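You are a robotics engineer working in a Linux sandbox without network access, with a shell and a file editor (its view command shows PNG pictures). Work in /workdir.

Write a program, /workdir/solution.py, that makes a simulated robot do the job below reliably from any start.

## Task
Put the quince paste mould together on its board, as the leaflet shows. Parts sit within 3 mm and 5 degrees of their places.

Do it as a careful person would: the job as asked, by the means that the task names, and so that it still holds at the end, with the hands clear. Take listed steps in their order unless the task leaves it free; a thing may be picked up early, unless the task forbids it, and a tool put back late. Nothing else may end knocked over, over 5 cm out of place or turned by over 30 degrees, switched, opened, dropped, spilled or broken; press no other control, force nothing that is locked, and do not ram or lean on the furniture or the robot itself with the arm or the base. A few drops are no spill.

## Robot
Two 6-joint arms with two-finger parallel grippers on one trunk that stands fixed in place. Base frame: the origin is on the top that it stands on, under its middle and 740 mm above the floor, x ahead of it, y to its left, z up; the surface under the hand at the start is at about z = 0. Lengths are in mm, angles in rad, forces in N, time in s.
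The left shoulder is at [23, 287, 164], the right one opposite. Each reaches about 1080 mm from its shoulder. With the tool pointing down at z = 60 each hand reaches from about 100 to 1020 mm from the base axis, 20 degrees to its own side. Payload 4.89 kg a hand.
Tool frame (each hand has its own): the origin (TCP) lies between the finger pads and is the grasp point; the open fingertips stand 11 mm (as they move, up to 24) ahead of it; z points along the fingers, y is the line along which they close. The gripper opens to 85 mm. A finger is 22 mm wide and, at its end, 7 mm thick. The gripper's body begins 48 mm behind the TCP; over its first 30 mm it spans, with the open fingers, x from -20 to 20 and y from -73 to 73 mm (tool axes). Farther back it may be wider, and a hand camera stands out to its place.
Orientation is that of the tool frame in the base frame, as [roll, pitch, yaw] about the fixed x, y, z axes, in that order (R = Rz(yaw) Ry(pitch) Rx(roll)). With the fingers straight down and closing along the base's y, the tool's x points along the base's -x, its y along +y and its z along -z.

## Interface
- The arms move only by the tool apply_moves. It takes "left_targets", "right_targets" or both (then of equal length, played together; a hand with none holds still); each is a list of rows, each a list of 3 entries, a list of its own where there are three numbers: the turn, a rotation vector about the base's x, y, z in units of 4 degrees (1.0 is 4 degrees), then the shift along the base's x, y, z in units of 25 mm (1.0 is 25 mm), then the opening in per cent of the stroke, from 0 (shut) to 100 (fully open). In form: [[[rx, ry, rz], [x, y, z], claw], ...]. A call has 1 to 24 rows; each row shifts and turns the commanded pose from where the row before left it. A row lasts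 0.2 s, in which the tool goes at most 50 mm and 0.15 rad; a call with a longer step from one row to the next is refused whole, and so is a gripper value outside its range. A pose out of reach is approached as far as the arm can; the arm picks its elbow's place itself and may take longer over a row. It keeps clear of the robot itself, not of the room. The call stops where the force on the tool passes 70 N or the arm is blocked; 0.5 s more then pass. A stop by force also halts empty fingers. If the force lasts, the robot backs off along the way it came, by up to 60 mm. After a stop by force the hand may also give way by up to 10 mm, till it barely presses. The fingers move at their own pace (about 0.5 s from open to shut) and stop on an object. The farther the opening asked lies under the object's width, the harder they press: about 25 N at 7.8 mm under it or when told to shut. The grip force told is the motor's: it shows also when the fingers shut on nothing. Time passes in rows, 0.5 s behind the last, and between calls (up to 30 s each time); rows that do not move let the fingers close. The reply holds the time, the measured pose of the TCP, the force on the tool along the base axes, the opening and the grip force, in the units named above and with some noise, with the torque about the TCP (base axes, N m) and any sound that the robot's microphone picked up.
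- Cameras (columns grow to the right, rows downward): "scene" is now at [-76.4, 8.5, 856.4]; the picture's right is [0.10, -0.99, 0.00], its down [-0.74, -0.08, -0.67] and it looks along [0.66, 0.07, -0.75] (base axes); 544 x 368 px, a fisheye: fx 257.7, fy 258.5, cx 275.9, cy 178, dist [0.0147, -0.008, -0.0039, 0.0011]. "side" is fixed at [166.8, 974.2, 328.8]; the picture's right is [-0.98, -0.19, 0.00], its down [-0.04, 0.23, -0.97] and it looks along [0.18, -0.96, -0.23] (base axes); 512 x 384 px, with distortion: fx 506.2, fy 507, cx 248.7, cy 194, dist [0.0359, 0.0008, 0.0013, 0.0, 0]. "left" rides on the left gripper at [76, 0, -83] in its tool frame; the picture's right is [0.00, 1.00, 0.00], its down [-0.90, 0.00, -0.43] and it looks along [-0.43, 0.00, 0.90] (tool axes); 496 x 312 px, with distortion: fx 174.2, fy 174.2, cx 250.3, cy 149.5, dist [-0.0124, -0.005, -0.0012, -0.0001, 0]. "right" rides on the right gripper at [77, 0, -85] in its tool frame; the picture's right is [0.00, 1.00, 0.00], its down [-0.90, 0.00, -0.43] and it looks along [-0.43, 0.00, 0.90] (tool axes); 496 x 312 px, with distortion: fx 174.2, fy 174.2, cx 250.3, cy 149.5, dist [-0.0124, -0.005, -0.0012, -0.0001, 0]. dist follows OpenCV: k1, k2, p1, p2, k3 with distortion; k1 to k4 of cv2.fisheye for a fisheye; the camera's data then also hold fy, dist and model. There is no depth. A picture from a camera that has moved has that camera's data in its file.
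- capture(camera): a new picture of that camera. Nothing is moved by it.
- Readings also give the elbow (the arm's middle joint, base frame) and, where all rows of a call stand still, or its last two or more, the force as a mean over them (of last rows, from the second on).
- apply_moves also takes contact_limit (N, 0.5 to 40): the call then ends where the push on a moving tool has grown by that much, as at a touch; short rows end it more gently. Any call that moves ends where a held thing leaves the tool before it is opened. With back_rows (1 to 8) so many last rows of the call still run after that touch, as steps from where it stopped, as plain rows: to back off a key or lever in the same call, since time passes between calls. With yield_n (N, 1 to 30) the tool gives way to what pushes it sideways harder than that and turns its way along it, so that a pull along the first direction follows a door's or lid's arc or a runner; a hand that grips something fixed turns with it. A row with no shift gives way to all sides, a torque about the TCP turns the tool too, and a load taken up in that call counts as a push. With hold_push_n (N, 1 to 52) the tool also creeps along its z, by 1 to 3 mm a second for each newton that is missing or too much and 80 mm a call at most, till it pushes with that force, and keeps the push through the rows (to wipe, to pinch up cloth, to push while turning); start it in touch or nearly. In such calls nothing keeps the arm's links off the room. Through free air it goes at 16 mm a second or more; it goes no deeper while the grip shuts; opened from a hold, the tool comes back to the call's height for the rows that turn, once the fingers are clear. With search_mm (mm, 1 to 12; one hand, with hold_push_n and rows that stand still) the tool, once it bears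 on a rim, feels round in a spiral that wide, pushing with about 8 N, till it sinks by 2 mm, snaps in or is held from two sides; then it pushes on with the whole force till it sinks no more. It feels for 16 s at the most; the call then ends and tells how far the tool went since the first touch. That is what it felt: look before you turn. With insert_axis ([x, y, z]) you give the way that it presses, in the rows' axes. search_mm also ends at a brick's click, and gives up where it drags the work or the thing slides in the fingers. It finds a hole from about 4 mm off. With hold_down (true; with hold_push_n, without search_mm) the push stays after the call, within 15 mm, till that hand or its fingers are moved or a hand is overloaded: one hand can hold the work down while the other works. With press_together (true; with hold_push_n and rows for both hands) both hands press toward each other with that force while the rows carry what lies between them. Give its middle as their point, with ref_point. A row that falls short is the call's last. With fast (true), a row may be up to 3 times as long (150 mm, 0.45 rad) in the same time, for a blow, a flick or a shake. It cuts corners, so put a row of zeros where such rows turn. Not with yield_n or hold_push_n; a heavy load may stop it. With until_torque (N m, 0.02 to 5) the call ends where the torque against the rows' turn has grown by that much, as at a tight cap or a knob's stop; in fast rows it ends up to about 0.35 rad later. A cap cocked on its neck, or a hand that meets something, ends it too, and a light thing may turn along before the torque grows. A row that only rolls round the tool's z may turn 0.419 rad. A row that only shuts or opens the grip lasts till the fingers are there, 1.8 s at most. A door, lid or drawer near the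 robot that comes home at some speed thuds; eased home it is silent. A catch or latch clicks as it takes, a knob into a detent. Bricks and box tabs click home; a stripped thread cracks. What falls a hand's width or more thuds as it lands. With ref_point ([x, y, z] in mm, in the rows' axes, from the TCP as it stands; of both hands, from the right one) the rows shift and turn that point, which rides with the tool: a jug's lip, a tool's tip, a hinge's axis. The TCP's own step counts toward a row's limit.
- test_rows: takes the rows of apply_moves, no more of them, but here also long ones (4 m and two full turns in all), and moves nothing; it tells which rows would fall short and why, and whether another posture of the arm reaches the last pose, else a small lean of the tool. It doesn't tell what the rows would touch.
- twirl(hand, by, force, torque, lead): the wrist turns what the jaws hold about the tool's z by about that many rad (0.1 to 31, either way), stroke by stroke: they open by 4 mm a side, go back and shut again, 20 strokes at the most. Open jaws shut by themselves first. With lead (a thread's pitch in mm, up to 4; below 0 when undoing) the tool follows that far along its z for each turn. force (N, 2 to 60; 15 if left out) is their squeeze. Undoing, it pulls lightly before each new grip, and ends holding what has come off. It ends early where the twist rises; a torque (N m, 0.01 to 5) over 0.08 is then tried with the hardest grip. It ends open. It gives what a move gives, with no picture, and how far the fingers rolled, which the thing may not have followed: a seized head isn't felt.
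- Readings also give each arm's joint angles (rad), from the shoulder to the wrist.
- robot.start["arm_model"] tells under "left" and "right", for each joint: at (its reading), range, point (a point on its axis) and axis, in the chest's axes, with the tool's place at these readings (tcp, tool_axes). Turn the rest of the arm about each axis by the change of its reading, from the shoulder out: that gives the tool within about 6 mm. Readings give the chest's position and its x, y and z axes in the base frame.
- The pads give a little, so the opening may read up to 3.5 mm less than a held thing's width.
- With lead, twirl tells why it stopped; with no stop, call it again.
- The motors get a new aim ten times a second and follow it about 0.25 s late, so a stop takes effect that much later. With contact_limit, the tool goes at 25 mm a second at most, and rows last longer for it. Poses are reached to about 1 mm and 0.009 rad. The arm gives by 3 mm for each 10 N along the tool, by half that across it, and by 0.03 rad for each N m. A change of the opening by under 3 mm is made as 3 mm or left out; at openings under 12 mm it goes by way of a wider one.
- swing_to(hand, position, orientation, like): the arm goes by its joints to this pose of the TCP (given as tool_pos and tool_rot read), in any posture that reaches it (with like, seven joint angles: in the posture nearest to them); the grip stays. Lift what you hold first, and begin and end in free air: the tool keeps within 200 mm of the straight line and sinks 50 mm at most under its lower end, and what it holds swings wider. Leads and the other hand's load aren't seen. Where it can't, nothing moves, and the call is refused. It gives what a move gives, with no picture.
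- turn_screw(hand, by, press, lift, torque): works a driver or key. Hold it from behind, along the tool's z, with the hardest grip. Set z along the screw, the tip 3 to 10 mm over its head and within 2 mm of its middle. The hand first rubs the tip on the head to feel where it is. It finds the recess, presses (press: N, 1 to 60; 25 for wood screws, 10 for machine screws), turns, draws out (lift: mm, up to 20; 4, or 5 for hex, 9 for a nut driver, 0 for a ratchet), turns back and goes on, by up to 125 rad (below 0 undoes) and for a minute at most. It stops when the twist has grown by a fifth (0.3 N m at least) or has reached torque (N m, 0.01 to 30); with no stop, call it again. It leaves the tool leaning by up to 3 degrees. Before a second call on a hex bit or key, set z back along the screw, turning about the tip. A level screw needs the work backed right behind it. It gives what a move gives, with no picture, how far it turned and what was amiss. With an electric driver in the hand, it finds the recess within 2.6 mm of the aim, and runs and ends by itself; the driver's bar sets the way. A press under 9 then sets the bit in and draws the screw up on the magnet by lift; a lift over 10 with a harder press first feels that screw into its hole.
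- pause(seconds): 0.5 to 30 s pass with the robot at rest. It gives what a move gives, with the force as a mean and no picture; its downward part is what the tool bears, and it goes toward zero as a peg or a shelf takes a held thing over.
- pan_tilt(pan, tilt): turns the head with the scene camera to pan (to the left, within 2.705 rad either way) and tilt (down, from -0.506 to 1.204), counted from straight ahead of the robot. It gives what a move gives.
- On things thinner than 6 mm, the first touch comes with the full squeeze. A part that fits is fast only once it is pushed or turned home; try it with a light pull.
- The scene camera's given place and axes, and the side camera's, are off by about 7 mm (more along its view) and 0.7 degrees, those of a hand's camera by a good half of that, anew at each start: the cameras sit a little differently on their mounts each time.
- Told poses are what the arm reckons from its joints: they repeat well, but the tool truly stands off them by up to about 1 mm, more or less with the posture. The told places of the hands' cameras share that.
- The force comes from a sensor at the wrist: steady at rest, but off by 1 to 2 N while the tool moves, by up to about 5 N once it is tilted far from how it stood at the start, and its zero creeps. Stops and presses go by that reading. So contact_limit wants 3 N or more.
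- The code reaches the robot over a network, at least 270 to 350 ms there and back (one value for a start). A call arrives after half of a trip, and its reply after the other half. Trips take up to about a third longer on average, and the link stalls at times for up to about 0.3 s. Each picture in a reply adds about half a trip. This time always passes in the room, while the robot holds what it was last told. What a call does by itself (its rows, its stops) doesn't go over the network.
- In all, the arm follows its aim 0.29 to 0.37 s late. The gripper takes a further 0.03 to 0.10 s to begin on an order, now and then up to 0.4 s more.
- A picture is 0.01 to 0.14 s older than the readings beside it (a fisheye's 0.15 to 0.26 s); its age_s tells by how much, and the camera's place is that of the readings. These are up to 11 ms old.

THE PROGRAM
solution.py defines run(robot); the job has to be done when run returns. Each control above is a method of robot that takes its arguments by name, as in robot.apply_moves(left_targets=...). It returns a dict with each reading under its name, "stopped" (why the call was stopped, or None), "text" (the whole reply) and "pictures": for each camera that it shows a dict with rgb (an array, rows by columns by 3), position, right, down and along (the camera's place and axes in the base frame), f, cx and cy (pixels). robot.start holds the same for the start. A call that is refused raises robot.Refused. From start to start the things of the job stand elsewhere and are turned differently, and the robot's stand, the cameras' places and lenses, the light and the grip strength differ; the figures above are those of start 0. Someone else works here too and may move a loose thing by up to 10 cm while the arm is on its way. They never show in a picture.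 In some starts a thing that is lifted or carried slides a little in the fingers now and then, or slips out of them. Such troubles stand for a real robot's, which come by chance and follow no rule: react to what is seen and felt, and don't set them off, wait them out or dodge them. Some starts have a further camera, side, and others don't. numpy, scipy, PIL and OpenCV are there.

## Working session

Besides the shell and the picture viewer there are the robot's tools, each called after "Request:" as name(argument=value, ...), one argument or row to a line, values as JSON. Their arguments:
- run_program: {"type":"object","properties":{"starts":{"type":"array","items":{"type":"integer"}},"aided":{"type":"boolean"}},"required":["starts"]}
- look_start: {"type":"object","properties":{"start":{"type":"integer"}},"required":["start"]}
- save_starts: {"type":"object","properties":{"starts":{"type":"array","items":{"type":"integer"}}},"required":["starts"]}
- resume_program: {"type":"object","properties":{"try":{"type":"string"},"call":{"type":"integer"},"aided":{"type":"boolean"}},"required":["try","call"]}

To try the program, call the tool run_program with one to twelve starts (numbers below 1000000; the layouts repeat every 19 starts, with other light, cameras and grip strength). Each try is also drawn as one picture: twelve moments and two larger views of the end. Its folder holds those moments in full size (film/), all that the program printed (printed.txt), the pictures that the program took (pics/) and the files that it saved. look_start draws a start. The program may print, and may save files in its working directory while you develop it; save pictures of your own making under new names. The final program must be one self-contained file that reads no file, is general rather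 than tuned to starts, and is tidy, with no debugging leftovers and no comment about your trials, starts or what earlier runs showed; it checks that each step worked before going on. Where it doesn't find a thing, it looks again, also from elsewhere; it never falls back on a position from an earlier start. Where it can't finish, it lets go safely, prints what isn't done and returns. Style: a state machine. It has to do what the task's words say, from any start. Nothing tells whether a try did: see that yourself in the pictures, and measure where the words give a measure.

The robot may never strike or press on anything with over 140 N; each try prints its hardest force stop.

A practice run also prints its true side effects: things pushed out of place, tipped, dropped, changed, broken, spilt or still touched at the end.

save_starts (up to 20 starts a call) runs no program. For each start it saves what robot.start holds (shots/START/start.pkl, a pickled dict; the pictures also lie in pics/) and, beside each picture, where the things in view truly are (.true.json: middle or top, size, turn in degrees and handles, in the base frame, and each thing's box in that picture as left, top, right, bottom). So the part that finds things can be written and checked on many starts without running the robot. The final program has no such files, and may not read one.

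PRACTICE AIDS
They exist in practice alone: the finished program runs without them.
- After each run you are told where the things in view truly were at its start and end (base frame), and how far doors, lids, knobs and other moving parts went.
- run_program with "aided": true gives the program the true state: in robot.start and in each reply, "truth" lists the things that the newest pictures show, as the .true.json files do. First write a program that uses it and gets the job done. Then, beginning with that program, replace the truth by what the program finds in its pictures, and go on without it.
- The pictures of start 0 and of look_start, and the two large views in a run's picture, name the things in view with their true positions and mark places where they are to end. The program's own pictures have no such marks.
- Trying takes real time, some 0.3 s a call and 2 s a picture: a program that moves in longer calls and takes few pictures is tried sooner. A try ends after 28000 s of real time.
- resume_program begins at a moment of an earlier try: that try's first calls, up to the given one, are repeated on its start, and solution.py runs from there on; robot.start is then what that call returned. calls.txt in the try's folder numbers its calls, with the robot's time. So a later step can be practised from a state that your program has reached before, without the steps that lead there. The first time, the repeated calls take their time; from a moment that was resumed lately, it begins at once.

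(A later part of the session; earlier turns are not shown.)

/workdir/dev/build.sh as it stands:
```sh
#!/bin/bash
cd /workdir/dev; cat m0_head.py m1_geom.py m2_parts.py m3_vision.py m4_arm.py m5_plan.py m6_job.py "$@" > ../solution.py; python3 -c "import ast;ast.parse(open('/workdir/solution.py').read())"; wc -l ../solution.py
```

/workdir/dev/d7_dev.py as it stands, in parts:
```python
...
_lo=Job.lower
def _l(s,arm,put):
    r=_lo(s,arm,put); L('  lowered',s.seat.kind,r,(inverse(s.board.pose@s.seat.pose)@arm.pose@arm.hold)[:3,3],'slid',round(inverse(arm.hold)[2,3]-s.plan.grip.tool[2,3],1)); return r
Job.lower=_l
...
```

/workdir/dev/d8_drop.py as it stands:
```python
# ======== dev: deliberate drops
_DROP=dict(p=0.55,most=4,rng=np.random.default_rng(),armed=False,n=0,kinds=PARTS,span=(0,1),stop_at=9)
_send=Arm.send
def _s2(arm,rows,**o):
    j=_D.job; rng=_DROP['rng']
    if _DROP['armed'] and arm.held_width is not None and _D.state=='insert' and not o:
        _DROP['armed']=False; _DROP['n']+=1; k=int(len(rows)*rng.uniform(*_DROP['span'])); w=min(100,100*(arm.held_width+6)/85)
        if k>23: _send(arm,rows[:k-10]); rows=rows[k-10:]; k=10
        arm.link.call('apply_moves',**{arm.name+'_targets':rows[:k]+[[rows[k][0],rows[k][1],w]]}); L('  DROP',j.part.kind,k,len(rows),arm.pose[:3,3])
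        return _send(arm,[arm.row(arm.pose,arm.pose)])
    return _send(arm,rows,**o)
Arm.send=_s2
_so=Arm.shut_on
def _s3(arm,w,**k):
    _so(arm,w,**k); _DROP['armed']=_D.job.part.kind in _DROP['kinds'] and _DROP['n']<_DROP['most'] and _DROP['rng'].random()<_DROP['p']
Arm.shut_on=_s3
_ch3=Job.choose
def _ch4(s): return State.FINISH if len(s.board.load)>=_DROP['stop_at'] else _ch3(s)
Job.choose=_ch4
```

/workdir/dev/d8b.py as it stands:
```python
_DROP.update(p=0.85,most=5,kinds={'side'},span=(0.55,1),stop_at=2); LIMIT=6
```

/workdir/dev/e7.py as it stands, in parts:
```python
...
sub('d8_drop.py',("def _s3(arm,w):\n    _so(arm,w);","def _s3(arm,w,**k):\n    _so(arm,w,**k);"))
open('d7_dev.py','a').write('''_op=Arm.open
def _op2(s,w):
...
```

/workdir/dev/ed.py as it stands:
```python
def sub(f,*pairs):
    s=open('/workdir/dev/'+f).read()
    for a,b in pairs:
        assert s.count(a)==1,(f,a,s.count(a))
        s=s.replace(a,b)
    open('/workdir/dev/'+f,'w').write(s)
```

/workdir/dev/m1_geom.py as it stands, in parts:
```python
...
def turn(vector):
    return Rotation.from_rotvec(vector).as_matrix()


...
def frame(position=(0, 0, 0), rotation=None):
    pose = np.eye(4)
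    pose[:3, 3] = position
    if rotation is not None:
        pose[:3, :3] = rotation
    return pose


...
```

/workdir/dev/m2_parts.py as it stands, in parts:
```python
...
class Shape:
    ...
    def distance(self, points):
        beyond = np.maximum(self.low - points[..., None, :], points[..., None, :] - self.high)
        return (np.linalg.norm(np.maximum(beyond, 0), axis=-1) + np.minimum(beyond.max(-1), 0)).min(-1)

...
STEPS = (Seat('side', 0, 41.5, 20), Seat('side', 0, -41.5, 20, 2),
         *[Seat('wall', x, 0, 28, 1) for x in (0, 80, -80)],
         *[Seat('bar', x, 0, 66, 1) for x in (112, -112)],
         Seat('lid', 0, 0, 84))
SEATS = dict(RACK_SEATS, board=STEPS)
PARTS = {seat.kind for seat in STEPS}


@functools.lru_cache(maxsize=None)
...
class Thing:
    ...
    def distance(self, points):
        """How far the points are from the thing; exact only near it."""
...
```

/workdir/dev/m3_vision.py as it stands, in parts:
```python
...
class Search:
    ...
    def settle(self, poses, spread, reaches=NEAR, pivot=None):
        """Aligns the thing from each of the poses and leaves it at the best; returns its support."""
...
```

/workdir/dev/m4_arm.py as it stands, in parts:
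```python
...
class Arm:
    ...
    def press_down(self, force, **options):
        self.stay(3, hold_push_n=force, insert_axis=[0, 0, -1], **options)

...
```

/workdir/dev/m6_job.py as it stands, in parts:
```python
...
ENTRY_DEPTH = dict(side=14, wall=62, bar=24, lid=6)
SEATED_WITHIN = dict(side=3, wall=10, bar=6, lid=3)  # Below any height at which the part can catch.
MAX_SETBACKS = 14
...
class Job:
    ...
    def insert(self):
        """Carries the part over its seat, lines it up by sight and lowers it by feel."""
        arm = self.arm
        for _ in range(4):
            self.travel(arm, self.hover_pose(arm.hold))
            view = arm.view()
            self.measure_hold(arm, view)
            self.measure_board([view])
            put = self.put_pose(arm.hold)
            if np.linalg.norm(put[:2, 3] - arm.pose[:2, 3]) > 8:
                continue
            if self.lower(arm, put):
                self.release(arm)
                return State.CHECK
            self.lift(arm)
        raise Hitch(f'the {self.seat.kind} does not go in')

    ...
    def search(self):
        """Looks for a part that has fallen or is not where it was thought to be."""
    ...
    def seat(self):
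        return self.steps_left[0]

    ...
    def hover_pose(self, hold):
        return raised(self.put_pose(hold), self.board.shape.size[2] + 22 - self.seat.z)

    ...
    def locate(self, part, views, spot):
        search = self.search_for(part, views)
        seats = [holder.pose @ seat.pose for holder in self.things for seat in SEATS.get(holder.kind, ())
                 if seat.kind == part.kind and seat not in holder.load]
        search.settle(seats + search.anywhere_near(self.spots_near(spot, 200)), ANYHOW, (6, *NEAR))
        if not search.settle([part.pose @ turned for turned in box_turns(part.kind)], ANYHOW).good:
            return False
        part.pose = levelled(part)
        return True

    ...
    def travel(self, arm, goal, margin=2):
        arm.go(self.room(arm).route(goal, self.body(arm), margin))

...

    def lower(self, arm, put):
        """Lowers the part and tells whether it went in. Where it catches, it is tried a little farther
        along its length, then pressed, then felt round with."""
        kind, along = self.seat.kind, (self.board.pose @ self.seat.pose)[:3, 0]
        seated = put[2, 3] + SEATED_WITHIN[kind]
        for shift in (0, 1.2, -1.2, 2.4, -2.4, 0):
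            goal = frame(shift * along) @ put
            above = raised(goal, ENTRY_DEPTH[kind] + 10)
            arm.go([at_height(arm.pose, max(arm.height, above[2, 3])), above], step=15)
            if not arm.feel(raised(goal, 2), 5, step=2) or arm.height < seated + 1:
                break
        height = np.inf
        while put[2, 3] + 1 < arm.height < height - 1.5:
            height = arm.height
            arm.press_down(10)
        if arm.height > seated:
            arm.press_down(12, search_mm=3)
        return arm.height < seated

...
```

```bash
cd /workdir; for r in 028_start118 028_start114; do echo == $r; grep -E "move|lowered|board n=|HITCH|plan " runs/$r/log.txt | cut -c1-260; done | head -150
```

```text
== 028_start118
20   board n=1 v=1 c=0.88 e=0.80 m=3838 x=483 at [302.1 -51.6  17. ] d [1.1 0.  0.  0.  0.  0.9] 
20   plan left 1.8 top True w 12.0 [  0.    0.   60.4   0.  180.    0. ] tilt 0 lean 0
33   board n=1 v=1 c=0.95 e=0.91 m=13140 x=843 at [310.5 -49.   17. ] d [-2.4  8.4  0.   0.   0.  -0.4] 
59   plan left 1.9 top True w 12.0 [  0.    0.   60.4   0.  180.    0. ] tilt 0 lean 0
76   plan left 1.8 top True w 12.0 [  0.    0.   60.4   0.  180.    0. ] tilt 0 lean 0
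97   board n=1 v=1 c=0.95 e=0.80 m=20755 x=364 at [310.1 -49.9  17. ] d [-0.   0.4  0.   0.   0.  -0. ] 
101   move {'contact_limit': 5} stopped in row 9 (left hand): the force on the tool changed by as much as was asked; the commanded pose now lies on the row's line, as far along as the tool got [351.9 -49.2 108.8] [0.2, -2.5, -0.5] 12.0 
106   move {'contact_limit': 5} stopped in row 12 (left hand): the force on the tool changed by as much as was asked; the commanded pose now lies on the row's line, as far along as the tool got [351.7 -50.6  99.4] [0.0, 0.8, 0.3] 12.0 
108   move {'hold_push_n': 10, 'insert_axis': [0, 0, -1]} None [351.8 -50.5  99.1] [-1.6, 2.6, 10.6] 12.0 
125   move {'hold_push_n': 12, 'insert_axis': [0, 0, -1], 'search_mm': 3} None [353.2 -52.3  97.2] [1.4, 2.3, 7.8] 12.0 clock: 125.4 left_tool_pos: [353.2, -52.3, 97.2] left_tool_rot: [3.137, -0.005, 1.574] left_ft_force: [1.4, 2.3, 7.8] left_mean force: [-1.1
125   lowered side True [2.4 1.5 1.3] slid 15.4
136   board n=1 v=2 c=0.92 e=0.90 m=24747 x=1073 at [311.4 -50.6  17. ] d [ 0.8  1.3  0.   0.   0.  -0.3] 
136   plan left 1.9 top True w 12.0 [  0.    0.   60.4 180.    0.    0. ] tilt 0 lean 0
148   plan left 1.9 top True w 12.0 [  0.    0.   60.4 180.    0.    0. ] tilt 0 lean 0
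169   board n=1 v=1 c=0.88 e=0.83 m=15026 x=553 at [311.1 -51.5  45. ] d [ 0.9 -0.3  0.   0.   0.   0.2] 
177   move {'hold_push_n': 10, 'insert_axis': [0, 0, -1]} None [270.6 -52.   80.7] [-2.3, 3.0, 11.4] 12.0 
177   lowered side True [-0.3 -0.4 -0.4] slid 0.7
187   board n=1 v=2 c=0.90 e=0.89 m=27459 x=1265 at [311.3 -51.4  45. ] d [-0.1  0.2  0.   0.   0.  -0. ] 
197   plan right 1.8 top True w 8.0 [  0.    0.   54.4   0.  180.    0. ] tilt 0 lean 0
232   plan right 1.3 top True w 8.0 [  0.    0.   54.4   0.  180.    0. ] tilt 0 lean 0
245   plan right 1.3 top True w 8.0 [  0.    0.   54.4   0.  180.    0. ] tilt 0 lean 0
266   board n=1 v=1 c=0.89 e=0.89 m=24448 x=1026 at [311.8 -51.7  45. ] d [ 0.   0.3  0.   0.   0.  -0. ] 
279   move {'hold_push_n': 10, 'insert_axis': [0, 0, -1]} None [312.8 -50.7  85.8] [-1.8, -0.1, 8.8] 8.1 
279   lowered wall True [0.3 0.3 3.1] slid 0.2
290   board n=1 v=2 c=0.90 e=0.86 m=38917 x=2687 at [311.5 -51.7  45. ] d [ 0.  -0.4  0.   0.   0.   0. ] 
290   plan right 1.5 top True w 8.0 [  0.    0.   54.4   0.  180.    0. ] tilt 0 lean 0
301   plan right 1.5 top True w 8.0 [  0.    0.   54.4   0.  180.    0. ] tilt 0 lean 0
321   board n=1 v=1 c=0.90 e=0.88 m=24414 x=1015 at [311.5 -51.7  45. ] d [-0.   0.1  0.   0.   0.  -0. ] 
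332   lowered wall True [ 0.6  0.  -0.1] slid 0.1
343   board n=1 v=2 c=0.90 e=0.85 m=38785 x=2684 at [311.9 -51.9  45. ] d [0.1 0.3 0.  0.  0.  0.1] 
343   plan right 2.4 top True w 8.0 [ 12.    0.   54.4   0.  180.    0. ] tilt 0 lean 0
355   plan right 2.4 top True w 8.0 [ 12.    0.   54.4   0.  180.    0. ] tilt 0 lean 0
377   board n=1 v=1 c=0.91 e=0.86 m=26270 x=1164 at [311.7 -51.6  45. ] d [-0.3 -0.2  0.   0.   0.  -0.1] 
388   lowered wall True [0.6 0.1 0.1] slid -0.2
398   board n=1 v=2 c=0.91 e=0.84 m=39164 x=2700 at [311.6 -51.5  45. ] d [-0.1 -0.1  0.   0.   0.   0. ] 
398   plan right 1.5 top True w 13.8 [  0.    0.   44.4   0.  180.    0. ] tilt 0 lean 0
410   plan right 1.5 top True w 13.8 [  0.    0.   44.4   0.  180.    0. ] tilt 0 lean 0
429   board n=1 v=1 c=0.91 e=0.90 m=25378 x=907 at [312.  -51.8  45. ] d [ 0.3  0.5  0.   0.   0.  -0.1] 
437   move {'hold_push_n': 10, 'insert_axis': [0, 0, -1]} None [ 312.4 -163.2  110. ] [-2.1, -2.1, 13.0] 14.0 
437   lowered bar True [ 0.7 -0.4 -0.3] slid -0.1
448   board n=1 v=2 c=0.89 e=0.87 m=32566 x=2360 at [312.2 -52.   45. ] d [0.2 0.2 0.  0.  0.  0.1] 
455   plan left 2.9 top True w 13.8 [  0.    0.   44.4   0.  180.    0. ] tilt 0 lean 0
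472   board n=1 v=2 c=0.84 e=0.86 m=25319 x=1211 at [310.5 -51.4  54. ] d [-0.6 -1.7  0.   0.   0.   0.1] 
472   plan left 2.3 top True w 13.8 [  0.    0.   44.4   0.  180.    0. ] tilt 0 lean 0
493   board n=1 v=1 c=0.90 e=0.87 m=25313 x=981 at [312.2 -50.7  54. ] d [-1.3  0.   0.   0.   0.   0.2] 
501   move {'hold_push_n': 10, 'insert_axis': [0, 0, -1]} None [312.8  60.6 110.2] [-2.4, 3.1, 15.2] 14.0 
501   lowered bar True [ 0.8 -0.  -1.1] slid 0.9
512   board n=1 v=2 c=0.89 e=0.84 m=35528 x=2349 at [312.3 -51.3  54. ] d [0.6 0.1 0.  0.  0.  0. ] 
512   plan left 2.3 top True w 16.0 [  0.    0.   42.4   0.  180.    0. ] tilt 0 lean 0
524   board n=1 v=2 c=0.89 e=0.65 m=4314 x=132 at [312.9 -54.3  54. ] d [ 3.   0.6  0.   0.   0.  -0.4] 
524   plan left 2.3 top True w 16.0 [  0.    0.   42.4   0.  180.    0. ] tilt 0 lean 0
546   board n=1 v=1 c=0.78 e=0.88 m=5353 x=201 at [312.2 -51.6  54. ] d [ 0.3 -0.1  0.   0.   0.   0.2] 
550   lowered lid True [ 0.7 -0.   1. ] slid 10.3
560   board n=1 v=2 c=0.72 e=0.91 m=10984 x=1216 at [311.8 -51.4  54. ] d [-0.2 -0.4  0.   0.   0.  -0.2] 
== 028_start114
18   board n=1 v=1 c=0.86 e=0.87 m=3722 x=462 at [372.3  46.4  17. ] d [ 1.3 -3.2  0.   0.   0.  -0.7] 
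18   plan left 1.9 top True w 12.0 [  0.    0.   60.4 180.    0.    0. ] tilt 0 lean 0
31   board n=1 v=1 c=0.95 e=0.88 m=12841 x=829 at [361.9  54.5  17. ] d [ 8.1 10.4  0.   0.   0.   0.6] 
58   plan left 1.9 top True w 12.0 [  0.    0.   60.4 180.    0.    0. ] tilt 0 lean 0
76   plan left 1.9 top True w 12.0 [  0.    0.   60.4 180.    0.    0. ] tilt 0 lean 0
104   board n=1 v=1 c=0.88 e=0.84 m=18839 x=367 at [360.1  51.5  17. ] d [-0.1  0.3  0.   0.   0.  -0.1] 
109   move {'contact_limit': 5} stopped in row 9 (left hand): the force on the tool changed by as much as was asked; the commanded pose now lies on the row's line, as far along as the tool got [318.6  50.6  94.8] [-0.3, 0.1, -1.5] 12.1 
113   move {'contact_limit': 5} stopped in row 10 (left hand): the force on the tool changed by as much as was asked; the commanded pose now lies on the row's line, as far along as the tool got [318.   51.3  94.2] [-0.8, 0.1, -1.4] 12.1 
118   move {'contact_limit': 5} stopped in row 12 (left hand): the force on the tool changed by as much as was asked; the commanded pose now lies on the row's line, as far along as the tool got [318.8  48.9  91.1] [-0.9, 0.5, -1.7] 12.1 
122   move {'contact_limit': 5} stopped in row 11 (left hand): the force on the tool changed by as much as was asked; the commanded pose now lies on the row's line, as far along as the tool got [318.1  53.2  93. ] [-0.4, -0.3, -0.5] 12.1 
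129   move {'hold_push_n': 10, 'insert_axis': [0, 0, -1]} None [317.9  49.2  86.2] [-1.8, 6.3, 8.3] 12.1 
129   lowered side True [-2.   0.6  2. ] slid 3.7
140   board n=1 v=2 c=0.88 e=0.86 m=23325 x=1003 at [360.1  51.9  17. ] d [ 0.4 -0.1  0.   0.   0.  -0.1] 
148   plan right 4.1 top True w 12.0 [  0.    0.   60.4 180.    0.    0. ] tilt 0 lean 0
184   plan right 3.6 top True w 12.0 [  0.    0.   60.4 180.    0.    0. ] tilt 0 lean 0
208   plan right 3.6 top True w 12.0 [  0.    0.   60.4 180.    0.    0. ] tilt 0 lean 0
229   board n=1 v=1 c=0.92 e=0.87 m=16315 x=582 at [360.5  50.6  45. ] d [-0.8 -0.4  0.   0.   0.  -0. ] 
236   move {'contact_limit': 5} stopped in row 12 (right hand): the force on the tool changed by as much as was asked; the commanded pose now lies on the row's line, as far along as the tool got [401.7  49.4  88.4] [-0.1, -0.6, -0.9] 12.1 
240   move {'contact_limit': 5} stopped in row 7 (right hand): the force on the tool changed by as much as was asked; the commanded pose now lies on the row's line, as far along as the tool got [402.1  48.3  96.2] [-1.4, -0.5, 0.4] 12.1 
243   move {'contact_limit': 5} stopped in row 6 (right hand): the force on the tool changed by as much as was asked; the commanded pose now lies on the row's line, as far along as the tool got [402.4  50.7  96.9] [-0.5, -0.7, -1.0] 12.1 
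248   move {'contact_limit': 5} stopped in row 8 (right hand): the force on the tool changed by as much as was asked; the commanded pose now lies on the row's line, as far along as the tool got [401.6  46.4  96. ] [-0.5, -0.8, 0.5] 12.1 
252   move {'contact_limit': 5} stopped in row 7 (right hand): the force on the tool changed by as much as was asked; the commanded pose now lies on the row's line, as far along as the tool got [402.6  51.4  95.8] [-0.5, -1.0, 0.2] 12.1 
256   move {'contact_limit': 5} stopped in row 8 (right hand): the force on the tool changed by as much as was asked; the commanded pose now lies on the row's line, as far along as the tool got [402.1  50.2  95.9] [-0.1, -0.7, 0.6] 12.1 
257   move {'hold_push_n': 10, 'insert_axis': [0, 0, -1]} None [402.2  50.3  95.8] [-2.4, -2.6, 10.8] 12.1 
275   move {'hold_push_n': 12, 'insert_axis': [0, 0, -1], 'search_mm': 3} None [403.4  48.2  94.6] [2.1, 4.7, 5.5] 12.1 clock: 274.6 left_tool_pos: [23.8, 181.9, 699.7] left_tool_rot: [-3.142, -0.002, 2.002] left_ft_force: [0.0, 0.4, -0.3] left_mean force: [-0
275   lowered side False [ 0.7  1.8 13.4] slid 0.8
279   board n=1 v=1 c=0.92 e=0.87 m=16928 x=584 at [362.   49.4  45. ] d [-1.2 -1.5  0.   0.   0.  -0.2] 
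279   board n=1 v=1 c=0.92 e=0.86 m=16894 x=584 at [362.   49.5  45. ] d [-1.1 -1.5  0.   0.   0.  -0.1] 
285   move {'contact_limit': 5} stopped in row 10 (right hand): the force on the tool changed by as much as was asked; the commanded pose now lies on the row's line, as far along as the tool got [403.4  47.3 105.1] [-1.2, -0.4, -0.4] 12.1 
290   move {'contact_limit': 5} stopped in row 10 (right hand): the force on the tool changed by as much as was asked; the commanded pose now lies on the row's line, as far along as the tool got [403.8  45.9 106.4] [-0.2, -0.3, -1.0] 12.1 
294   move {'contact_limit': 5} stopped in row 9 (right hand): the force on the tool changed by as much as was asked; the commanded pose now lies on the row's line, as far along as the tool got [403.8  47.8 104.8] [-0.8, -1.3, -1.2] 12.1 
298   move {'contact_limit': 5} stopped in row 10 (right hand): the force on the tool changed by as much as was asked; the commanded pose now lies on the row's line, as far along as the tool got [403.4  44.7 106.8] [-0.2, 1.3, -0.2] 12.1 
302   move {'contact_limit': 5} stopped in row 9 (right hand): the force on the tool changed by as much as was asked; the commanded pose now lies on the row's line, as far along as the tool got [404.4  48.9 106.2] [-0.3, -2.3, 0.2] 12.1 
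307   move {'contact_limit': 5} stopped in row 10 (right hand): the force on the tool changed by as much as was asked; the commanded pose now lies on the row's line, as far along as the tool got [403.4  47.6 105.6] [-0.1, -0.7, -0.9] 12.1 
308   move {'hold_push_n': 10, 'insert_axis': [0, 0, -1]} None [403.5  47.6  97.6] [-0.5, -0.6, -0.7] 12.1 
310   move {'hold_push_n': 10, 'insert_axis': [0, 0, -1]} None [403.3  47.8  94.2] [-2.2, -3.3, 9.6] 12.1 
310   lowered side True [-1.2 -0.7 -1.6] slid 15.4
321   board n=1 v=2 c=0.86 e=0.84 m=26317 x=1280 at [361.8  49.6  45. ] d [0.1 0.2 0.  0.  0.  0.1] 
321   plan right 1.6 top True w 8.0 [  0.    0.   54.4 180.    0.    0. ] tilt 0 lean 0
333   plan right 1.6 top True w 8.0 [  0.    0.   54.4 180.    0.    0. ] tilt 0 lean 0
354   board n=1 v=1 c=0.87 e=0.89 m=23663 x=979 at [361.7  49.7  45. ] d [ 0.1  0.   0.   0.   0.  -0.1] 
359   move {'contact_limit': 5} stopped in row 9 (right hand): the force on the tool changed by as much as was asked; the commanded pose now lies on the row's line, as far along as the tool got [362.3  49.6 140.4] [-0.5, -1.2, 0.5] 8.1 
363   move {'contact_limit': 5} stopped in row 8 (right hand): the force on the tool changed by as much as was asked; the commanded pose now lies on the row's line, as far along as the tool got [360.   49.7 143.3] [-0.1, -0.9, 1.0] 8.1 
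367   move {'contact_limit': 5} stopped in row 8 (right hand): the force on the tool changed by as much as was asked; the commanded pose now lies on the row's line, as far along as the tool got [363.2  50.8 140.4] [0.0, -0.9, -0.1] 8.1 
371   move {'contact_limit': 5} stopped in row 8 (right hand): the force on the tool changed by as much as was asked; the commanded pose now lies on the row's line, as far along as the tool got [359.2  49.9 143.3] [-0.2, -0.6, 0.7] 8.1 
383   move {'hold_push_n': 10, 'insert_axis': [0, 0, -1]} None [363.3  50.2  81. ] [-5.3, -2.4, 8.1] 8.1 
383   lowered wall True [-1.5 -0.1 -0.6] slid -0.9
394   board n=1 v=2 c=0.87 e=0.86 m=36593 x=2451 at [361.9  49.9  45. ] d [ 0.2 -0.1  0.   0.   0.   0. ] 
394   plan right 1.9 top True w 8.0 [  0.    0.   54.4 180.    0.    0. ] tilt 0 lean 0
405   plan right 1.9 top True w 8.0 [  0.    0.   54.4 180.    0.    0. ] tilt 0 lean 0
427   board n=1 v=1 c=0.85 e=0.89 m=23345 x=1010 at [362.   49.9  45. ] d [ 0.  -0.1  0.   0.   0.   0. ] 
440   move {'hold_push_n': 10, 'insert_axis': [0, 0, -1]} None [362.3 130.5  81.1] [-1.5, -3.3, 11.9] 8.1 
440   lowered wall True [ 0.   0.2 -0.8] slid -0.5
450   board n=1 v=2 c=0.88 e=0.84 m=37078 x=2472 at [362.   50.5  45. ] d [ 0.5 -0.   0.   0.   0.  -0.1] 
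450   plan right 2.1 top True w 8.0 [  0.    0.   54.4 180.    0.    0. ] tilt 0 lean 0
463   plan right 2.1 top True w 8.0 [  0.    0.   54.4 180.    0.    0. ] tilt 0 lean 0
484   board n=1 v=1 c=0.89 e=0.91 m=24489 x=1022 at [361.7  49.8  45. ] d [-0.7  0.3  0.   0.   0.  -0.1] 
497   move {'hold_push_n': 10, 'insert_axis': [0, 0, -1]} None [361.3 -29.7  80.3] [-3.6, -2.6, 13.1] 8.1 
497   lowered wall True [ 0.   0.1 -1.1] slid -1.0
508   board n=1 v=2 c=0.88 e=0.83 m=37103 x=2575 at [361.9  50.1  45. ] d [ 0.3 -0.2  0.   0.   0.   0.1] 
508   plan right 1.3 top True w 13.8 [  0.    0.   44.4 180.    0.    0. ] tilt 0 lean 0
519   plan right 1.3 top True w 13.8 [  0.    0.   44.4 180.    0.    0. ] tilt 0 lean 0
538   board n=1 v=1 c=0.85 e=0.91 m=23712 x=900 at [362.   50.1  45. ] d [ 0.  -0.1  0.   0.   0.   0.1] 
547   move {'hold_push_n': 10, 'insert_axis': [0, 0, -1]} None [361.9 162.4 111.1] [-0.9, -2.6, 11.1] 13.9 
547   lowered bar True [-0.4  0.3 -0. ] slid 0.7
558   board n=1 v=2 c=0.88 e=0.88 m=31617 x=2254 at [362.1  50.6  45. ] d [ 0.6 -0.2  0.   0.   0.  -0.1] 
558   plan right 1.8 top True w 13.8 [  0.    0.   44.4 180.    0.    0. ] tilt 0 lean 0
570   board n=1 v=2 c=0.77 e=0.90 m=9810 x=420 at [361.5  48.1  54. ] d [-2.5  0.7  0.   0.   0.   0.3] 
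570   plan right 1.8 top True w 13.8 [  0.    0.   44.4 180.    0.    0. ] tilt 0 lean 0
588   board n=1 v=1 c=0.91 e=0.90 m=26184 x=985 at [361.6  50.4  54. ] d [-0.2  0.5  0.   0.   0.   0.1] 
596   move {'hold_push_n': 10, 'insert_axis': [0, 0, -1]} None [362.1 -61.7 110.4] [-4.1, -2.8, 10.4] 13.9 
596   lowered bar True [-1.3  0.6 -0.8] slid 0.8
608   board n=1 v=2 c=0.89 e=0.84 m=35482 x=2334 at [361.8  50.4  54. ] d [-0.  -0.2  0.   0.   0.   0.1] 
615   plan left 2.8 top True w 16.0 [  0.    0.   42.4 180.    0.    0. ] tilt 0 lean 0
631   board n=1 v=2 c=0.84 e=0.83 m=9303 x=487 at [362.7  52.1  54. ] d [ 1.7 -0.9  0.   0.   0.  -0.1] 
631   plan left 2.3 top True w 16.0 [  0.    0.   42.4 180.    0.    0. ] tilt 0 lean 0
653   board n=1 v=1 c=0.86 e=0.83 m=5826 x=198 at [361.4  51.3  54. ] d [ 0.9  0.4  0.   0.   0.  -0.2] 
653   board n=1 v=1 c=0.86 e=0.84 m=5836 x=198 at [361.6  51.3  54. ] d [ 0.9  0.2  0.   0.   0.  -0.1] 
659   move {'hold_push_n': 10, 'insert_axis': [0, 0, -1]} None [362.2  48.8 126.5] [-2.4, 2.9, 10.0] 16.1 
659   lowered lid True [-0.1 -0.9  0.9] slid -0.7
669   board n=1 v=2 c=0.72 e=0.92 m=11280 x=1227 at [361.8  51.5  54. ] d [ 0.3 -0.1  0.   0.   0.   0.1] 
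```

```bash
cd /workdir; cat dev/ins.py; python3 dev/ins.py 028 | head -80
```

```text
import sys,re,glob
for r in sorted(sum([glob.glob(f'/workdir/runs/{a}*') for a in sys.argv[1:]],[])):
    zs=[];hold=[];st=''
    for l in open(r+'/log.txt'):
        w=l.split()
        if w[1].isupper(): st=w[1]; zs=[]; hold=[]
        if st!='INSERT': continue
        if w[1]=='move':
            m=re.findall(r'\[([^\]]*)\]',l.split('} ')[1]); zs.append(('S' if 'search' in l else 'P' if 'hold_push' in l else 'F',float(m[0].split()[2]),m[1]))
        elif ' n=1' in l: hold.append(re.sub(r' +',' ',' '.join(w[4:6])+' '+l[l.index(' d ')+3:].strip()))
        if w[1]=='lowered':
            e=[float(x) for x in re.search(r'\[(.*)\]',l)[1].split()]; z0=zs[-1][1]-e[2]
            print(r[-2:],w[2],w[3][0],e,'slid',w[-1],' '.join(f'{k}{z-z0:.1f}' for k,z,f in zs),'|',hold[0].replace(' tilt',' t'),'| B',hold[1][:13]); zs=[]; hold=[]
14 side T [-2.0, 0.6, 2.0] slid 3.7 F10.6 F10.0 F6.9 F8.8 P2.0 | c=0.85 e=0.70 [ 1. -0.1 -0.7 0. 0. -0. ] err [0.3 0.5 5.1] t 0 | B c=0.88 e=0.84
14 side F [0.7, 1.8, 13.4] slid 0.8 F7.2 F15.0 F15.7 F14.8 F14.6 F14.7 P14.6 S13.4 | c=0.83 e=0.93 [-1.3 -0.1 -0.8 -0. 0.1 -0. ] err [ 0.6 1.1 -0.3] t 1 | B c=0.92 e=0.87
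14 side T [-1.2, -0.7, -1.6] slid 15.4 F9.3 F10.6 F9.0 F11.0 F10.4 F9.8 P1.8 P-1.6 | c=0.60 e=0.74 [-0.3 0.7 1.1 -0. -0.2 0.1] err [ 1.2 -0.6 14.5] t 0 | B c=0.92 e=0.87
14 wall T [-1.5, -0.1, -0.6] slid -0.9 F58.8 F61.7 F58.8 F61.7 P-0.6 | c=0.68 e=0.81 [ 0.1 0.3 0.9 -0. 0. 0. ] err [ 1.3 0.2 -0.5] t 1 | B c=0.87 e=0.89
14 wall T [0.0, 0.2, -0.8] slid -0.5 P-0.8 | c=0.67 e=0.78 [0.4 0.7 0.5 0. 0. 0.1] err [ 0.7 -0.6 -1. ] t 0 | B c=0.85 e=0.89
14 wall T [0.0, 0.1, -1.1] slid -1.0 P-1.1 | c=0.68 e=0.83 [-0.6 0.5 1. -0. 0.1 0. ] err [ 0.4 0.1 -1.5] t 1 | B c=0.89 e=0.91
14 bar T [-0.4, 0.3, -0.0] slid 0.7 P0.0 | c=0.76 e=0.89 [-0.1 0.7 -0.7 -0. -0.1 -0.1] err [ 0.3 0. -0.4] t 0 | B c=0.85 e=0.91
14 bar T [-1.3, 0.6, -0.8] slid 0.8 P-0.8 | c=0.75 e=0.85 [-0.8 0.4 -0.8 -0. -0.1 0.1] err [ 0.6 0.1 -0.8] t 0 | B c=0.91 e=0.90
14 lid T [-0.1, -0.9, 0.9] slid -0.7 P0.9 | c=0.90 e=0.93 [ 2.3 -0.5 0.7 -0. -0. -0. ] err [-0.1 1.1 0.7] t 0 | B c=0.86 e=0.83
16 side T [1.1, -0.2, -0.2] slid 0.7 P-0.2 | c=0.80 e=0.89 [ 0.2 -1.2 -0.7 0. 0. 0.1] err [-1.2 -0.5 -0.7] t 0 | B c=0.93 e=0.80
16 side T [-0.9, -0.2, 0.3] slid 0.9 P0.3 | c=0.78 e=0.78 [-1.3 0.9 -0.9 0. 0. 0.1] err [-1. -0.4 0.4] t 1 | B c=0.88 e=0.84Traceback (most recent call last):
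  File "/workdir/dev/ins.py", line 12, in <module>
    e=[float(x) for x in re.search(r'\[(.*)\]',l)[1].split()]; z0=zs[-1][1]-e[2]
                                                                  ~~^^^^
IndexError: list index out of range
```

```bash
cd /workdir/dev; cat ed.py; cat t28.py; cat fake.py; grep -n "" ../runs/026_start94/log.txt | grep -E "HITCH|DROP" | head
```

```text
def sub(f,*pairs):
    s=open('/workdir/dev/'+f).read()
    for a,b in pairs:
        assert s.count(a)==1,(f,a,s.count(a))
        s=s.replace(a,b)
    open('/workdir/dev/'+f,'w').write(s)
# re-run locate on every SEARCH tour of some runs
from fake import *
import re
NAMES={'mould side':'side','cross wall':'wall','dark tie bar':'bar','mould lid':'lid'}
def tool(c): h=c['cam']; return frame(c[h+'_tool_pos'],Rotation.from_euler('xyz',c[h+'_tool_rot']).as_matrix())
bad=tot=0
for run in sys.argv[1:]:
    run,_,sel=run.partition('@'); ids=[];tours=[]
    for l in open(f'/workdir/runs/{run}/log.txt'):
        w=l.split()
        if w[1].isupper() and w[1]!='DROP': ids=[]
        if w[1]=='cap': ids=ids+[int(w[2])] if w[3]!='scene' else []
        if w[2:3]==['n=4'] and ids: tours.append((w[1],ids[-int(w[3][2:]):],l)); ids=[]
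    for k,(kind,ids,l) in enumerate(tours):
        if sel and k not in eval(sel): continue
        cs=[cap(f'{run}:{i}') for i in ids]; j=job_at(f'{run}:{ids[-1]}'); part=Thing(kind,np.eye(4)); j.things=j.besides(j.part)
        views=[View(c,c['mount'][c['cam']],tool(c),c[c['cam']+'_width']) for c in cs]; j.refresh(views)
        tr=[np.array(x['centre']) for c in cs for x in c['truth'] if NAMES.get(x['name'])==kind]
        known=[t.middle for t in j.things if t.kind==kind]+[apply(t.pose@s.pose,shape_of(kind).middle) for t in j.things for s in t.load if s.kind==kind]
        tr=[x for x in tr if all(np.linalg.norm(x-m)>9 for m in known)]
        t=time.time(); ok=j.locate(part,views,np.mean([apply(tool(c),np.array([35.,0,0])) for c in cs[:1]],0)); s=j.search_for(part,views).support()
        e=min([part.middle-x for x in tr],key=np.linalg.norm) if tr else np.full(3,99.); tot+=1; b=np.linalg.norm(e)>4; bad+=b
        if b or sel: print(run,k,ids[0],kind,ok,f'c={s.colours:.2f} e={s.edges:.2f} m={s.merit:.0f}',part.middle,'err',e,round(time.time()-t))
print(bad,'bad of',tot)
import sys,pickle,time,glob
exec(''.join(open('/workdir/dev/'+f).read() for f in ('m0_head.py','m1_geom.py','m2_parts.py','m3_vision.py','m4_arm.py','m5_plan.py','m6_job.py')),globals())
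from caps import cap,caps,sheet
np.set_printoptions(precision=1,suppress=True,linewidth=170)
def six(T): return np.r_[T[:3,3],np.degrees(turn_of(T[:3,:3]))]
class Fake:
    class Refused(Exception): pass
    def __init__(s): s.start=pickle.load(open(sorted(glob.glob('/workdir/shots/*/start.pkl'))[0],'rb'))
    def test_rows(s,**a): return dict(text='every row is in reach')
def setpose(j,arm,T):
    j.link.readings[arm.name+'_tool_pos']=T[:3,3]; j.link.readings[arm.name+'_tool_rot']=Rotation.from_matrix(T[:3,:3]).as_euler('xyz')
def job_at(i):
    c=cap(i); j=Job(Fake()); j.link.readings.update({k:v for k,v in c.items() if k.startswith(('left_','right_'))})
    j.things=[Thing(k,p,tuple(Seat(*x) for x in l)) for k,p,l,_ in c['things']]
    j.board=[t for t in j.things if t.kind=='board'][0]; j.part=([t for t,x in zip(j.things,c['things']) if x[3]]+[None])[0]
    a,b=c['table']; j.table=np.mgrid[a[0]:b[0]+1:10,a[1]:b[1]+1:10,0:1].reshape(3,-1).T
    for arm in j.arms:
        arm.mount=c['mount'][arm.name]; arm.calibrated=True
        if arm.name==c['cam']: j.arm=arm
        arm.go=lambda path,step=45,arm=arm: setpose(j,arm,path[-1])
        arm.send=lambda *a,**k: None
        arm.feel=lambda goal,f,step=5,arm=arm: setpose(j,arm,goal)
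    return j
72:178   DROP side 15 23 [304.4 113.8 172. ]
74:179 HITCH Slipped('the left hand has lost its part') ['insert:1145', 'travel:1471', '_go2:1607', 'go:759', 'play:754', '_s2:1620', 'send:740', 'check_hold:733']
137:308   DROP wall 9 23 [ 266.5 -220.2  165.5]
139:309 HITCH Slipped('the left hand has lost its part') ['insert:1145', 'travel:1471', '_go2:1607', 'go:759', 'play:754', '_s2:1620', 'send:740', 'check_hold:733']
882:820   DROP wall 5 23 [ 265.2 -293.7  165.9]
884:821 HITCH Slipped('the left hand has lost its part') ['insert:1145', 'travel:1471', '_go2:1607', 'go:759', 'play:754', '_s2:1620', 'send:740', 'check_hold:733']
1094:1082   DROP wall 5 23 [ 260.9 -365.2  166.4]
1096:1083 HITCH Slipped('the left hand has lost its part') ['insert:1145', 'travel:1471', '_go2:1607', 'go:759', 'play:754', '_s2:1620', 'send:740', 'check_hold:733']
```

```bash
cd /workdir/dev; cat > e8.py <<'EOF'
from ed import sub
sub('m2_parts.py',
("PARTS = {seat.kind for seat in STEPS}\n",
 "PARTS = {seat.kind for seat in STEPS}\nWALL_ON_FLOOR = [frame((x, 30.5, 32), turn([np.pi / 2, 0, 0])) for x in range(-90, 91, 6)]\n"))
sub('m6_job.py',
("SEATED_WITHIN = dict(side=3,","SEATED_WITHIN = dict(side=5,"),
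("""        for _ in range(4):
            self.travel(arm, self.hover_pose(arm.hold))""","""        for attempt in range(5):
            self.travel(arm, self.hover_pose(arm.hold))"""),
("if self.lower(arm, put):","if self.lower(arm, put, feel_round=attempt > 1):"),
("def lower(self, arm, put):","def lower(self, arm, put, feel_round):"),
("along its length, then pressed, then felt round with.","along its length, then pressed, and with feel_round moved in a spiral."),
("""        if arm.height > seated:
            arm.press_down(12""","""        if arm.height > seated and feel_round:
            arm.press_down(12"""),
("""        search.settle(seats + search.anywhere_near""","""        if part.kind == 'wall' and self.board.distance(np.array([[*spot, 30]]))[0] < 100:
            seats += [self.board.pose @ pose for pose in WALL_ON_FLOOR]  # Pale on pale, it shows by edges alone.
        search.settle(seats + search.anywhere_near"""))
sub('d7_dev.py',("def _l(s,arm,put):\n    r=_lo(s,arm,put)","def _l(s,arm,put,**k):\n    r=_lo(s,arm,put,**k)"))
EOF
python3 e8.py; cat mkresume.py; ls ../runs/028_start116 | head -20; python3 mkresume.py 028_start116 2; cat d9_resume.py | cut -c1-300
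```

```text
import sys,pickle,base64
b=open(f'/workdir/runs/{sys.argv[1]}/state{sys.argv[2]}.pkl','rb').read(); print('call',pickle.loads(b)['calls'])
open('/workdir/dev/d9_resume.py','w').write(f'''
import base64
_ST=pickle.loads(base64.b64decode({base64.b64encode(b)!r}))
def _sv(s):
    s.things=[Thing(k,p,tuple(Seat(*x) for x in l)) for k,p,l in _ST['things']]; s.board=[t for t in s.things if t.kind=='board'][0]
    a,b=_ST['table']; s.table=np.mgrid[a[0]:b[0]+1:10,a[1]:b[1]+1:10,0:1].reshape(3,-1).T
    for arm in s.arms:
        arm.mount,arm.calibrated,arm.opening=_ST['mount'][arm.name]
        if arm.name==_ST['arm']: s.arm=arm
    _D.job=s; _D.calls=_ST['calls']; s.link.call('pause',seconds=0.5); return State.CHOOSE
Job.survey=_sv
def run(robot):
    robot.start['arm_model']=_ST['model']; Job(robot).run()
''')
calls.txt
cap000.pkl
cap001.pkl
cap002.pkl
cap003.pkl
cap004.pkl
cap005.pkl
cap006.pkl
cap007.pkl
cap008.pkl
cap009.pkl
cap010.pkl
cap011.pkl
cap012.pkl
cap013.pkl
cap014.pkl
cap015.pkl
cap016.pkl
cap017.pkl
cap018.pkl
call 110

import base64
_ST=pickle.loads(base64.b64decode(b'gASVQA4AAAAAAAB9lCiMBnRoaW5nc5RdlCiMB2xlYWZsZXSUjBZudW1weS5fY29yZS5tdWx0aWFycmF5lIwMX3JlY29uc3RydWN0lJOUjAVudW1weZSMB25kYXJyYXmUk5RLAIWUQwFilIeUUpQoSwFLBEsEhpRoB4wFZHR5cGWUk5SMAmY4lImIh5RSlChLA4wBPJROTk5K/////0r/////SwB0lGKJQ4BfYFkG83q6P1lxn5lskOs/8+hhjQ7U3z+qt4Mr
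def _sv(s):
    s.things=[Thing(k,p,tuple(Seat(*x) for x in l)) for k,p,l in _ST['things']]; s.board=[t for t in s.things if t.kind=='board'][0]
    a,b=_ST['table']; s.table=np.mgrid[a[0]:b[0]+1:10,a[1]:b[1]+1:10,0:1].reshape(3,-1).T
    for arm in s.arms:
        arm.mount,arm.calibrated,arm.opening=_ST['mount'][arm.name]
        if arm.name==_ST['arm']: s.arm=arm
    _D.job=s; _D.calls=_ST['calls']; s.link.call('pause',seconds=0.5); return State.CHOOSE
Job.survey=_sv
def run(robot):
    robot.start['arm_model']=_ST['model']; Job(robot).run()
```

```bash
cd /workdir/dev; echo "_DROP.update(p=0.8,most=4,kinds={'wall'},span=(0.7,1),stop_at=5); LIMIT=6" > d8b.py; ./build.sh d7_dev.py d8_drop.py d8b.py
```

```text
1708 ../solution.py
```

Request:
run_program(
  starts=[133,134,136,139,142,144],
  aided=true,
)

```text
start 133: the program ran to its end; ended at 1399 s after 739 calls; force stops 0; side effects: none; picture: runs/029_start133/film.png
truly, at the start (base frame, mm): mould side middle [295.0, 351.0, 47.0], turned -77.0 degrees; mould side middle [233.0, 336.0, 47.0], turned 103.0 degrees; cross wall middle [316.0, -232.0, 43.0], turned -26.0 degrees; cross wall middle [294.0, -277.0, 43.0], turned -26.0 degrees; cross wall middle [272.0, -322.0, 43.0], turned -26.0 degrees; dark tie bar middle [515.0, -79.0, 21.0], turned 129.0 degrees; dark tie bar middle [503.0, -261.0, 21.0], turned -177.0 degrees; mould lid middle [550.0, 404.0, 19.0], turned 80.0 degrees; leaflet middle [682.0, 25.0, 133.0], turned -91.0 degrees; mould board middle [360.0, 50.0, 17.0], turned -90.0 degrees; short rack middle [294.0, -277.0, 13.0], turned -26.0 degrees
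truly, at the end (base frame, mm): mould side middle [382.0, 44.0, 55.0], turned -93.0 degrees; mould side middle [299.0, 48.0, 55.0], turned 87.0 degrees; cross wall middle [340.0, 46.0, 59.0], turned -3.0 degrees; cross wall middle [337.0, -34.0, 59.0], turned -3.0 degrees; cross wall middle [344.0, 126.0, 59.0], turned -3.0 degrees; dark tie bar middle [515.0, -79.0, 21.0], turned 129.0 degrees; dark tie bar middle [503.0, -261.0, 21.0], turned -177.0 degrees; mould lid middle [550.0, 404.0, 19.0], turned 80.0 degrees
INSERT: the right hand has lost its part
INSERT: the left hand has lost its part
INSERT: the right hand has lost its part
INSERT: the left hand has lost its part
PICK: the wall is not where it was
The mould is together.

start 134: the program ran to its end; ended at 1029 s after 537 calls; force stops 0; side effects: none; picture: runs/029_start134/film.png
truly, at the start (base frame, mm): mould side middle [298.0, 294.0, 47.0], turned -105.0 degrees; mould side middle [236.0, 310.0, 47.0], turned 75.0 degrees; cross wall middle [181.0, -303.0, 43.0], turned 21.0 degrees; cross wall middle [199.0, -349.0, 43.0], turned 21.0 degrees; cross wall middle [216.0, -396.0, 43.0], turned 21.0 degrees; dark tie bar middle [412.0, -67.0, 21.0], turned 97.0 degrees; dark tie bar middle [353.0, -433.0, 21.0], turned -32.0 degrees; mould lid middle [584.0, 285.0, 19.0], turned -82.0 degrees; leaflet middle [607.0, -152.0, 133.0], turned -91.0 degrees; mould board middle [310.0, -50.0, 17.0], turned -90.0 degrees; long rack middle [267.0, 302.0, 13.0], turned -105.0 degrees
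truly, at the end (base frame, mm): mould side middle [351.0, -50.0, 55.0], turned -90.0 degrees; mould side middle [269.0, -49.0, 55.0], turned 90.0 degrees; cross wall middle [99.0, -12.0, 4.0], turned 0.0 degrees; cross wall middle [199.0, -349.0, 43.0], turned 21.0 degrees; cross wall middle [216.0, -396.0, 43.0], turned 21.0 degrees; dark tie bar middle [412.0, -67.0, 21.0], turned 97.0 degrees; dark tie bar middle [353.0, -433.0, 21.0], turned -32.0 degrees; mould lid middle [584.0, 285.0, 19.0], turned -82.0 degrees
INSERT: the left hand has lost its part
HAND_OVER: the left hand has lost its part
INSERT: the right hand has lost its part
PICK: the right hand has missed its part
HAND_OVER: the hands cannot meet
HAND_OVER: the hands cannot meet
HAND_OVER: the hands cannot meet
PICK: the right hand has missed its part
HAND_OVER: the hands cannot meet
Not in place: wall, wall, wall, bar, bar, lid

start 136: the program ran to its end; ended at 1032 s after 571 calls; force stops 0; side effects: none; picture: runs/029_start136/film.png
truly, at the start (base frame, mm): mould side middle [414.0, 360.0, 47.0], turned -75.0 degrees; mould side middle [352.0, 343.0, 47.0], turned 105.0 degrees; cross wall middle [213.0, -207.0, 43.0], turned -11.0 degrees; cross wall middle [204.0, -257.0, 43.0], turned -11.0 degrees; cross wall middle [195.0, -306.0, 43.0], turned -11.0 degrees; dark tie bar middle [457.0, -362.0, 21.0], turned 133.0 degrees; dark tie bar middle [454.0, 14.0, 21.0], turned -74.0 degrees; mould lid middle [587.0, 316.0, 19.0], turned 81.0 degrees; leaflet middle [610.0, -51.0, 133.0], turned -87.0 degrees; long rack middle [383.0, 352.0, 13.0], turned -75.0 degrees; mould board middle [310.0, 0.0, 17.0], turned -90.0 degrees
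truly, at the end (base frame, mm): mould side middle [268.0, 0.0, 55.0], turned 90.0 degrees; mould side middle [351.0, 0.0, 55.0], turned -90.0 degrees; cross wall middle [310.0, 0.0, 59.0], turned -180.0 degrees; cross wall middle [309.0, -80.0, 59.0], turned -180.0 degrees; cross wall middle [310.0, 80.0, 59.0], turned 0.0 degrees; dark tie bar middle [457.0, -362.0, 21.0], turned 133.0 degrees; dark tie bar middle [454.0, 14.0, 21.0], turned -74.0 degrees; mould lid middle [587.0, 316.0, 19.0], turned 81.0 degrees
INSERT: the left hand has lost its part
PICK: the wall is not where it was
INSERT: the left hand has lost its part
INSERT: the right hand has lost its part
INSERT: the left hand has lost its part
The mould is together.

start 139: the program ran to its end; ended at 787 s after 404 calls; force stops 0; side effects: none; picture: runs/029_start139/film.png
truly, at the start (base frame, mm): mould side middle [292.0, 346.0, 47.0], turned -82.0 degrees; mould side middle [229.0, 337.0, 47.0], turned 98.0 degrees; cross wall middle [195.0, -264.0, 43.0], turned 5.0 degrees; cross wall middle [199.0, -314.0, 43.0], turned 5.0 degrees; cross wall middle [204.0, -364.0, 43.0], turned 5.0 degrees; dark tie bar middle [-34.0, -182.0, 21.0], turned 124.0 degrees; dark tie bar middle [404.0, -315.0, 21.0], turned -115.0 degrees; mould lid middle [464.0, 362.0, 19.0], turned 165.0 degrees; leaflet middle [511.0, 40.0, 133.0], turned -87.0 degrees; mould board middle [210.0, 0.0, 17.0], turned -90.0 degrees
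truly, at the end (base frame, mm): mould side middle [245.0, 0.0, 55.0], turned -90.0 degrees; mould side middle [169.0, 0.0, 55.0], turned 90.0 degrees; cross wall middle [437.0, -146.0, 36.0], turned 3.0 degrees; cross wall middle [199.0, -314.0, 43.0], turned 5.0 degrees; cross wall middle [204.0, -364.0, 43.0], turned 5.0 degrees; dark tie bar middle [-34.0, -182.0, 21.0], turned 124.0 degrees; dark tie bar middle [404.0, -315.0, 21.0], turned -115.0 degrees; mould lid middle [464.0, 362.0, 19.0], turned 165.0 degrees
INSERT: the wall sits askew in the fingers
BACK_OFF: the left hand has lost its part
INSERT: the left hand has lost its part
PICK: the wall is not where it was
DRAG: no hand can take the wall
DRAG: no hand can take the wall
DRAG: no hand can take the wall
DRAG: no hand can take the wall
Not in place: wall, wall, wall, bar, bar, lid

start 142: the program ran to its end; ended at 721 s after 465 calls; force stops 0; side effects: none; picture: runs/029_start142/film.png
truly, at the start (base frame, mm): mould side middle [410.0, 336.0, 47.0], turned -69.0 degrees; mould side middle [350.0, 313.0, 47.0], turned 111.0 degrees; cross wall middle [350.0, -243.0, 43.0], turned 1.0 degrees; cross wall middle [351.0, -293.0, 43.0], turned 1.0 degrees; cross wall middle [352.0, -343.0, 43.0], turned 1.0 degrees; dark tie bar middle [528.0, -197.0, 21.0], turned -125.0 degrees; dark tie bar middle [525.0, -378.0, 21.0], turned 133.0 degrees; mould lid middle [609.0, 349.0, 19.0], turned 37.0 degrees; leaflet middle [684.0, -50.0, 133.0], turned -90.0 degrees; mould board middle [360.0, 0.0, 17.0], turned -90.0 degrees; short rack middle [351.0, -293.0, 13.0], turned 1.0 degrees
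truly, at the end (base frame, mm): mould side middle [402.0, 0.0, 55.0], turned -90.0 degrees; mould side middle [319.0, 0.0, 55.0], turned 90.0 degrees; cross wall middle [360.0, 0.0, 59.0], turned 0.0 degrees; cross wall middle [360.0, 81.0, 59.0], turned -180.0 degrees; cross wall middle [360.0, -80.0, 59.0], turned 0.0 degrees; dark tie bar middle [528.0, -197.0, 21.0], turned -125.0 degrees; dark tie bar middle [525.0, -378.0, 21.0], turned 133.0 degrees; mould lid middle [609.0, 349.0, 19.0], turned 37.0 degrees
INSERT: the right hand fell short
BACK_OFF: the right hand has lost its part
INSERT: the wall sits askew in the fingers
BACK_OFF: the right hand has lost its part
INSERT: the right hand has lost its part
INSERT: the right hand has lost its part
The mould is together.

start 144: the program ran to its end; ended at 1155 s after 557 calls; force stops 0; side effects: none; picture: runs/029_start144/film.png
truly, at the start (base frame, mm): mould side middle [301.0, 366.0, 47.0], turned -101.0 degrees; mould side middle [238.0, 379.0, 47.0], turned 79.0 degrees; cross wall middle [236.0, -220.0, 43.0], turned 26.0 degrees; cross wall middle [258.0, -265.0, 43.0], turned 26.0 degrees; cross wall middle [280.0, -310.0, 43.0], turned 26.0 degrees; dark tie bar middle [84.0, -117.0, 21.0], turned -58.0 degrees; dark tie bar middle [412.0, -317.0, 21.0], turned -82.0 degrees; mould lid middle [469.0, 331.0, 19.0], turned 139.0 degrees; leaflet middle [542.0, -4.0, 133.0], turned -96.0 degrees; short rack middle [258.0, -265.0, 13.0], turned 26.0 degrees; mould board middle [260.0, 50.0, 17.0], turned -90.0 degrees
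truly, at the end (base frame, mm): mould side middle [213.0, 53.0, 55.0], turned 90.0 degrees; mould side middle [300.0, 52.0, 55.0], turned -90.0 degrees; cross wall middle [257.0, 52.0, 60.0], turned 0.0 degrees; cross wall middle [256.0, 131.0, 50.0], turned 0.0 degrees; cross wall middle [280.0, -310.0, 43.0], turned 26.0 degrees; dark tie bar middle [84.0, -117.0, 21.0], turned -58.0 degrees; dark tie bar middle [412.0, -317.0, 21.0], turned -82.0 degrees; mould lid middle [469.0, 331.0, 19.0], turned 139.0 degrees
INSERT: the right hand has lost its part
INSERT: the left hand has lost its part
DRAG: no hand can take the wall
PICK: the wall is not where it was
PICK: the right hand has missed its part
PICK: the right hand has missed its part
DRAG: no hand can take the wall
DRAG: the wall is not where it was
Not in place: wall, wall, bar, bar, lid
```

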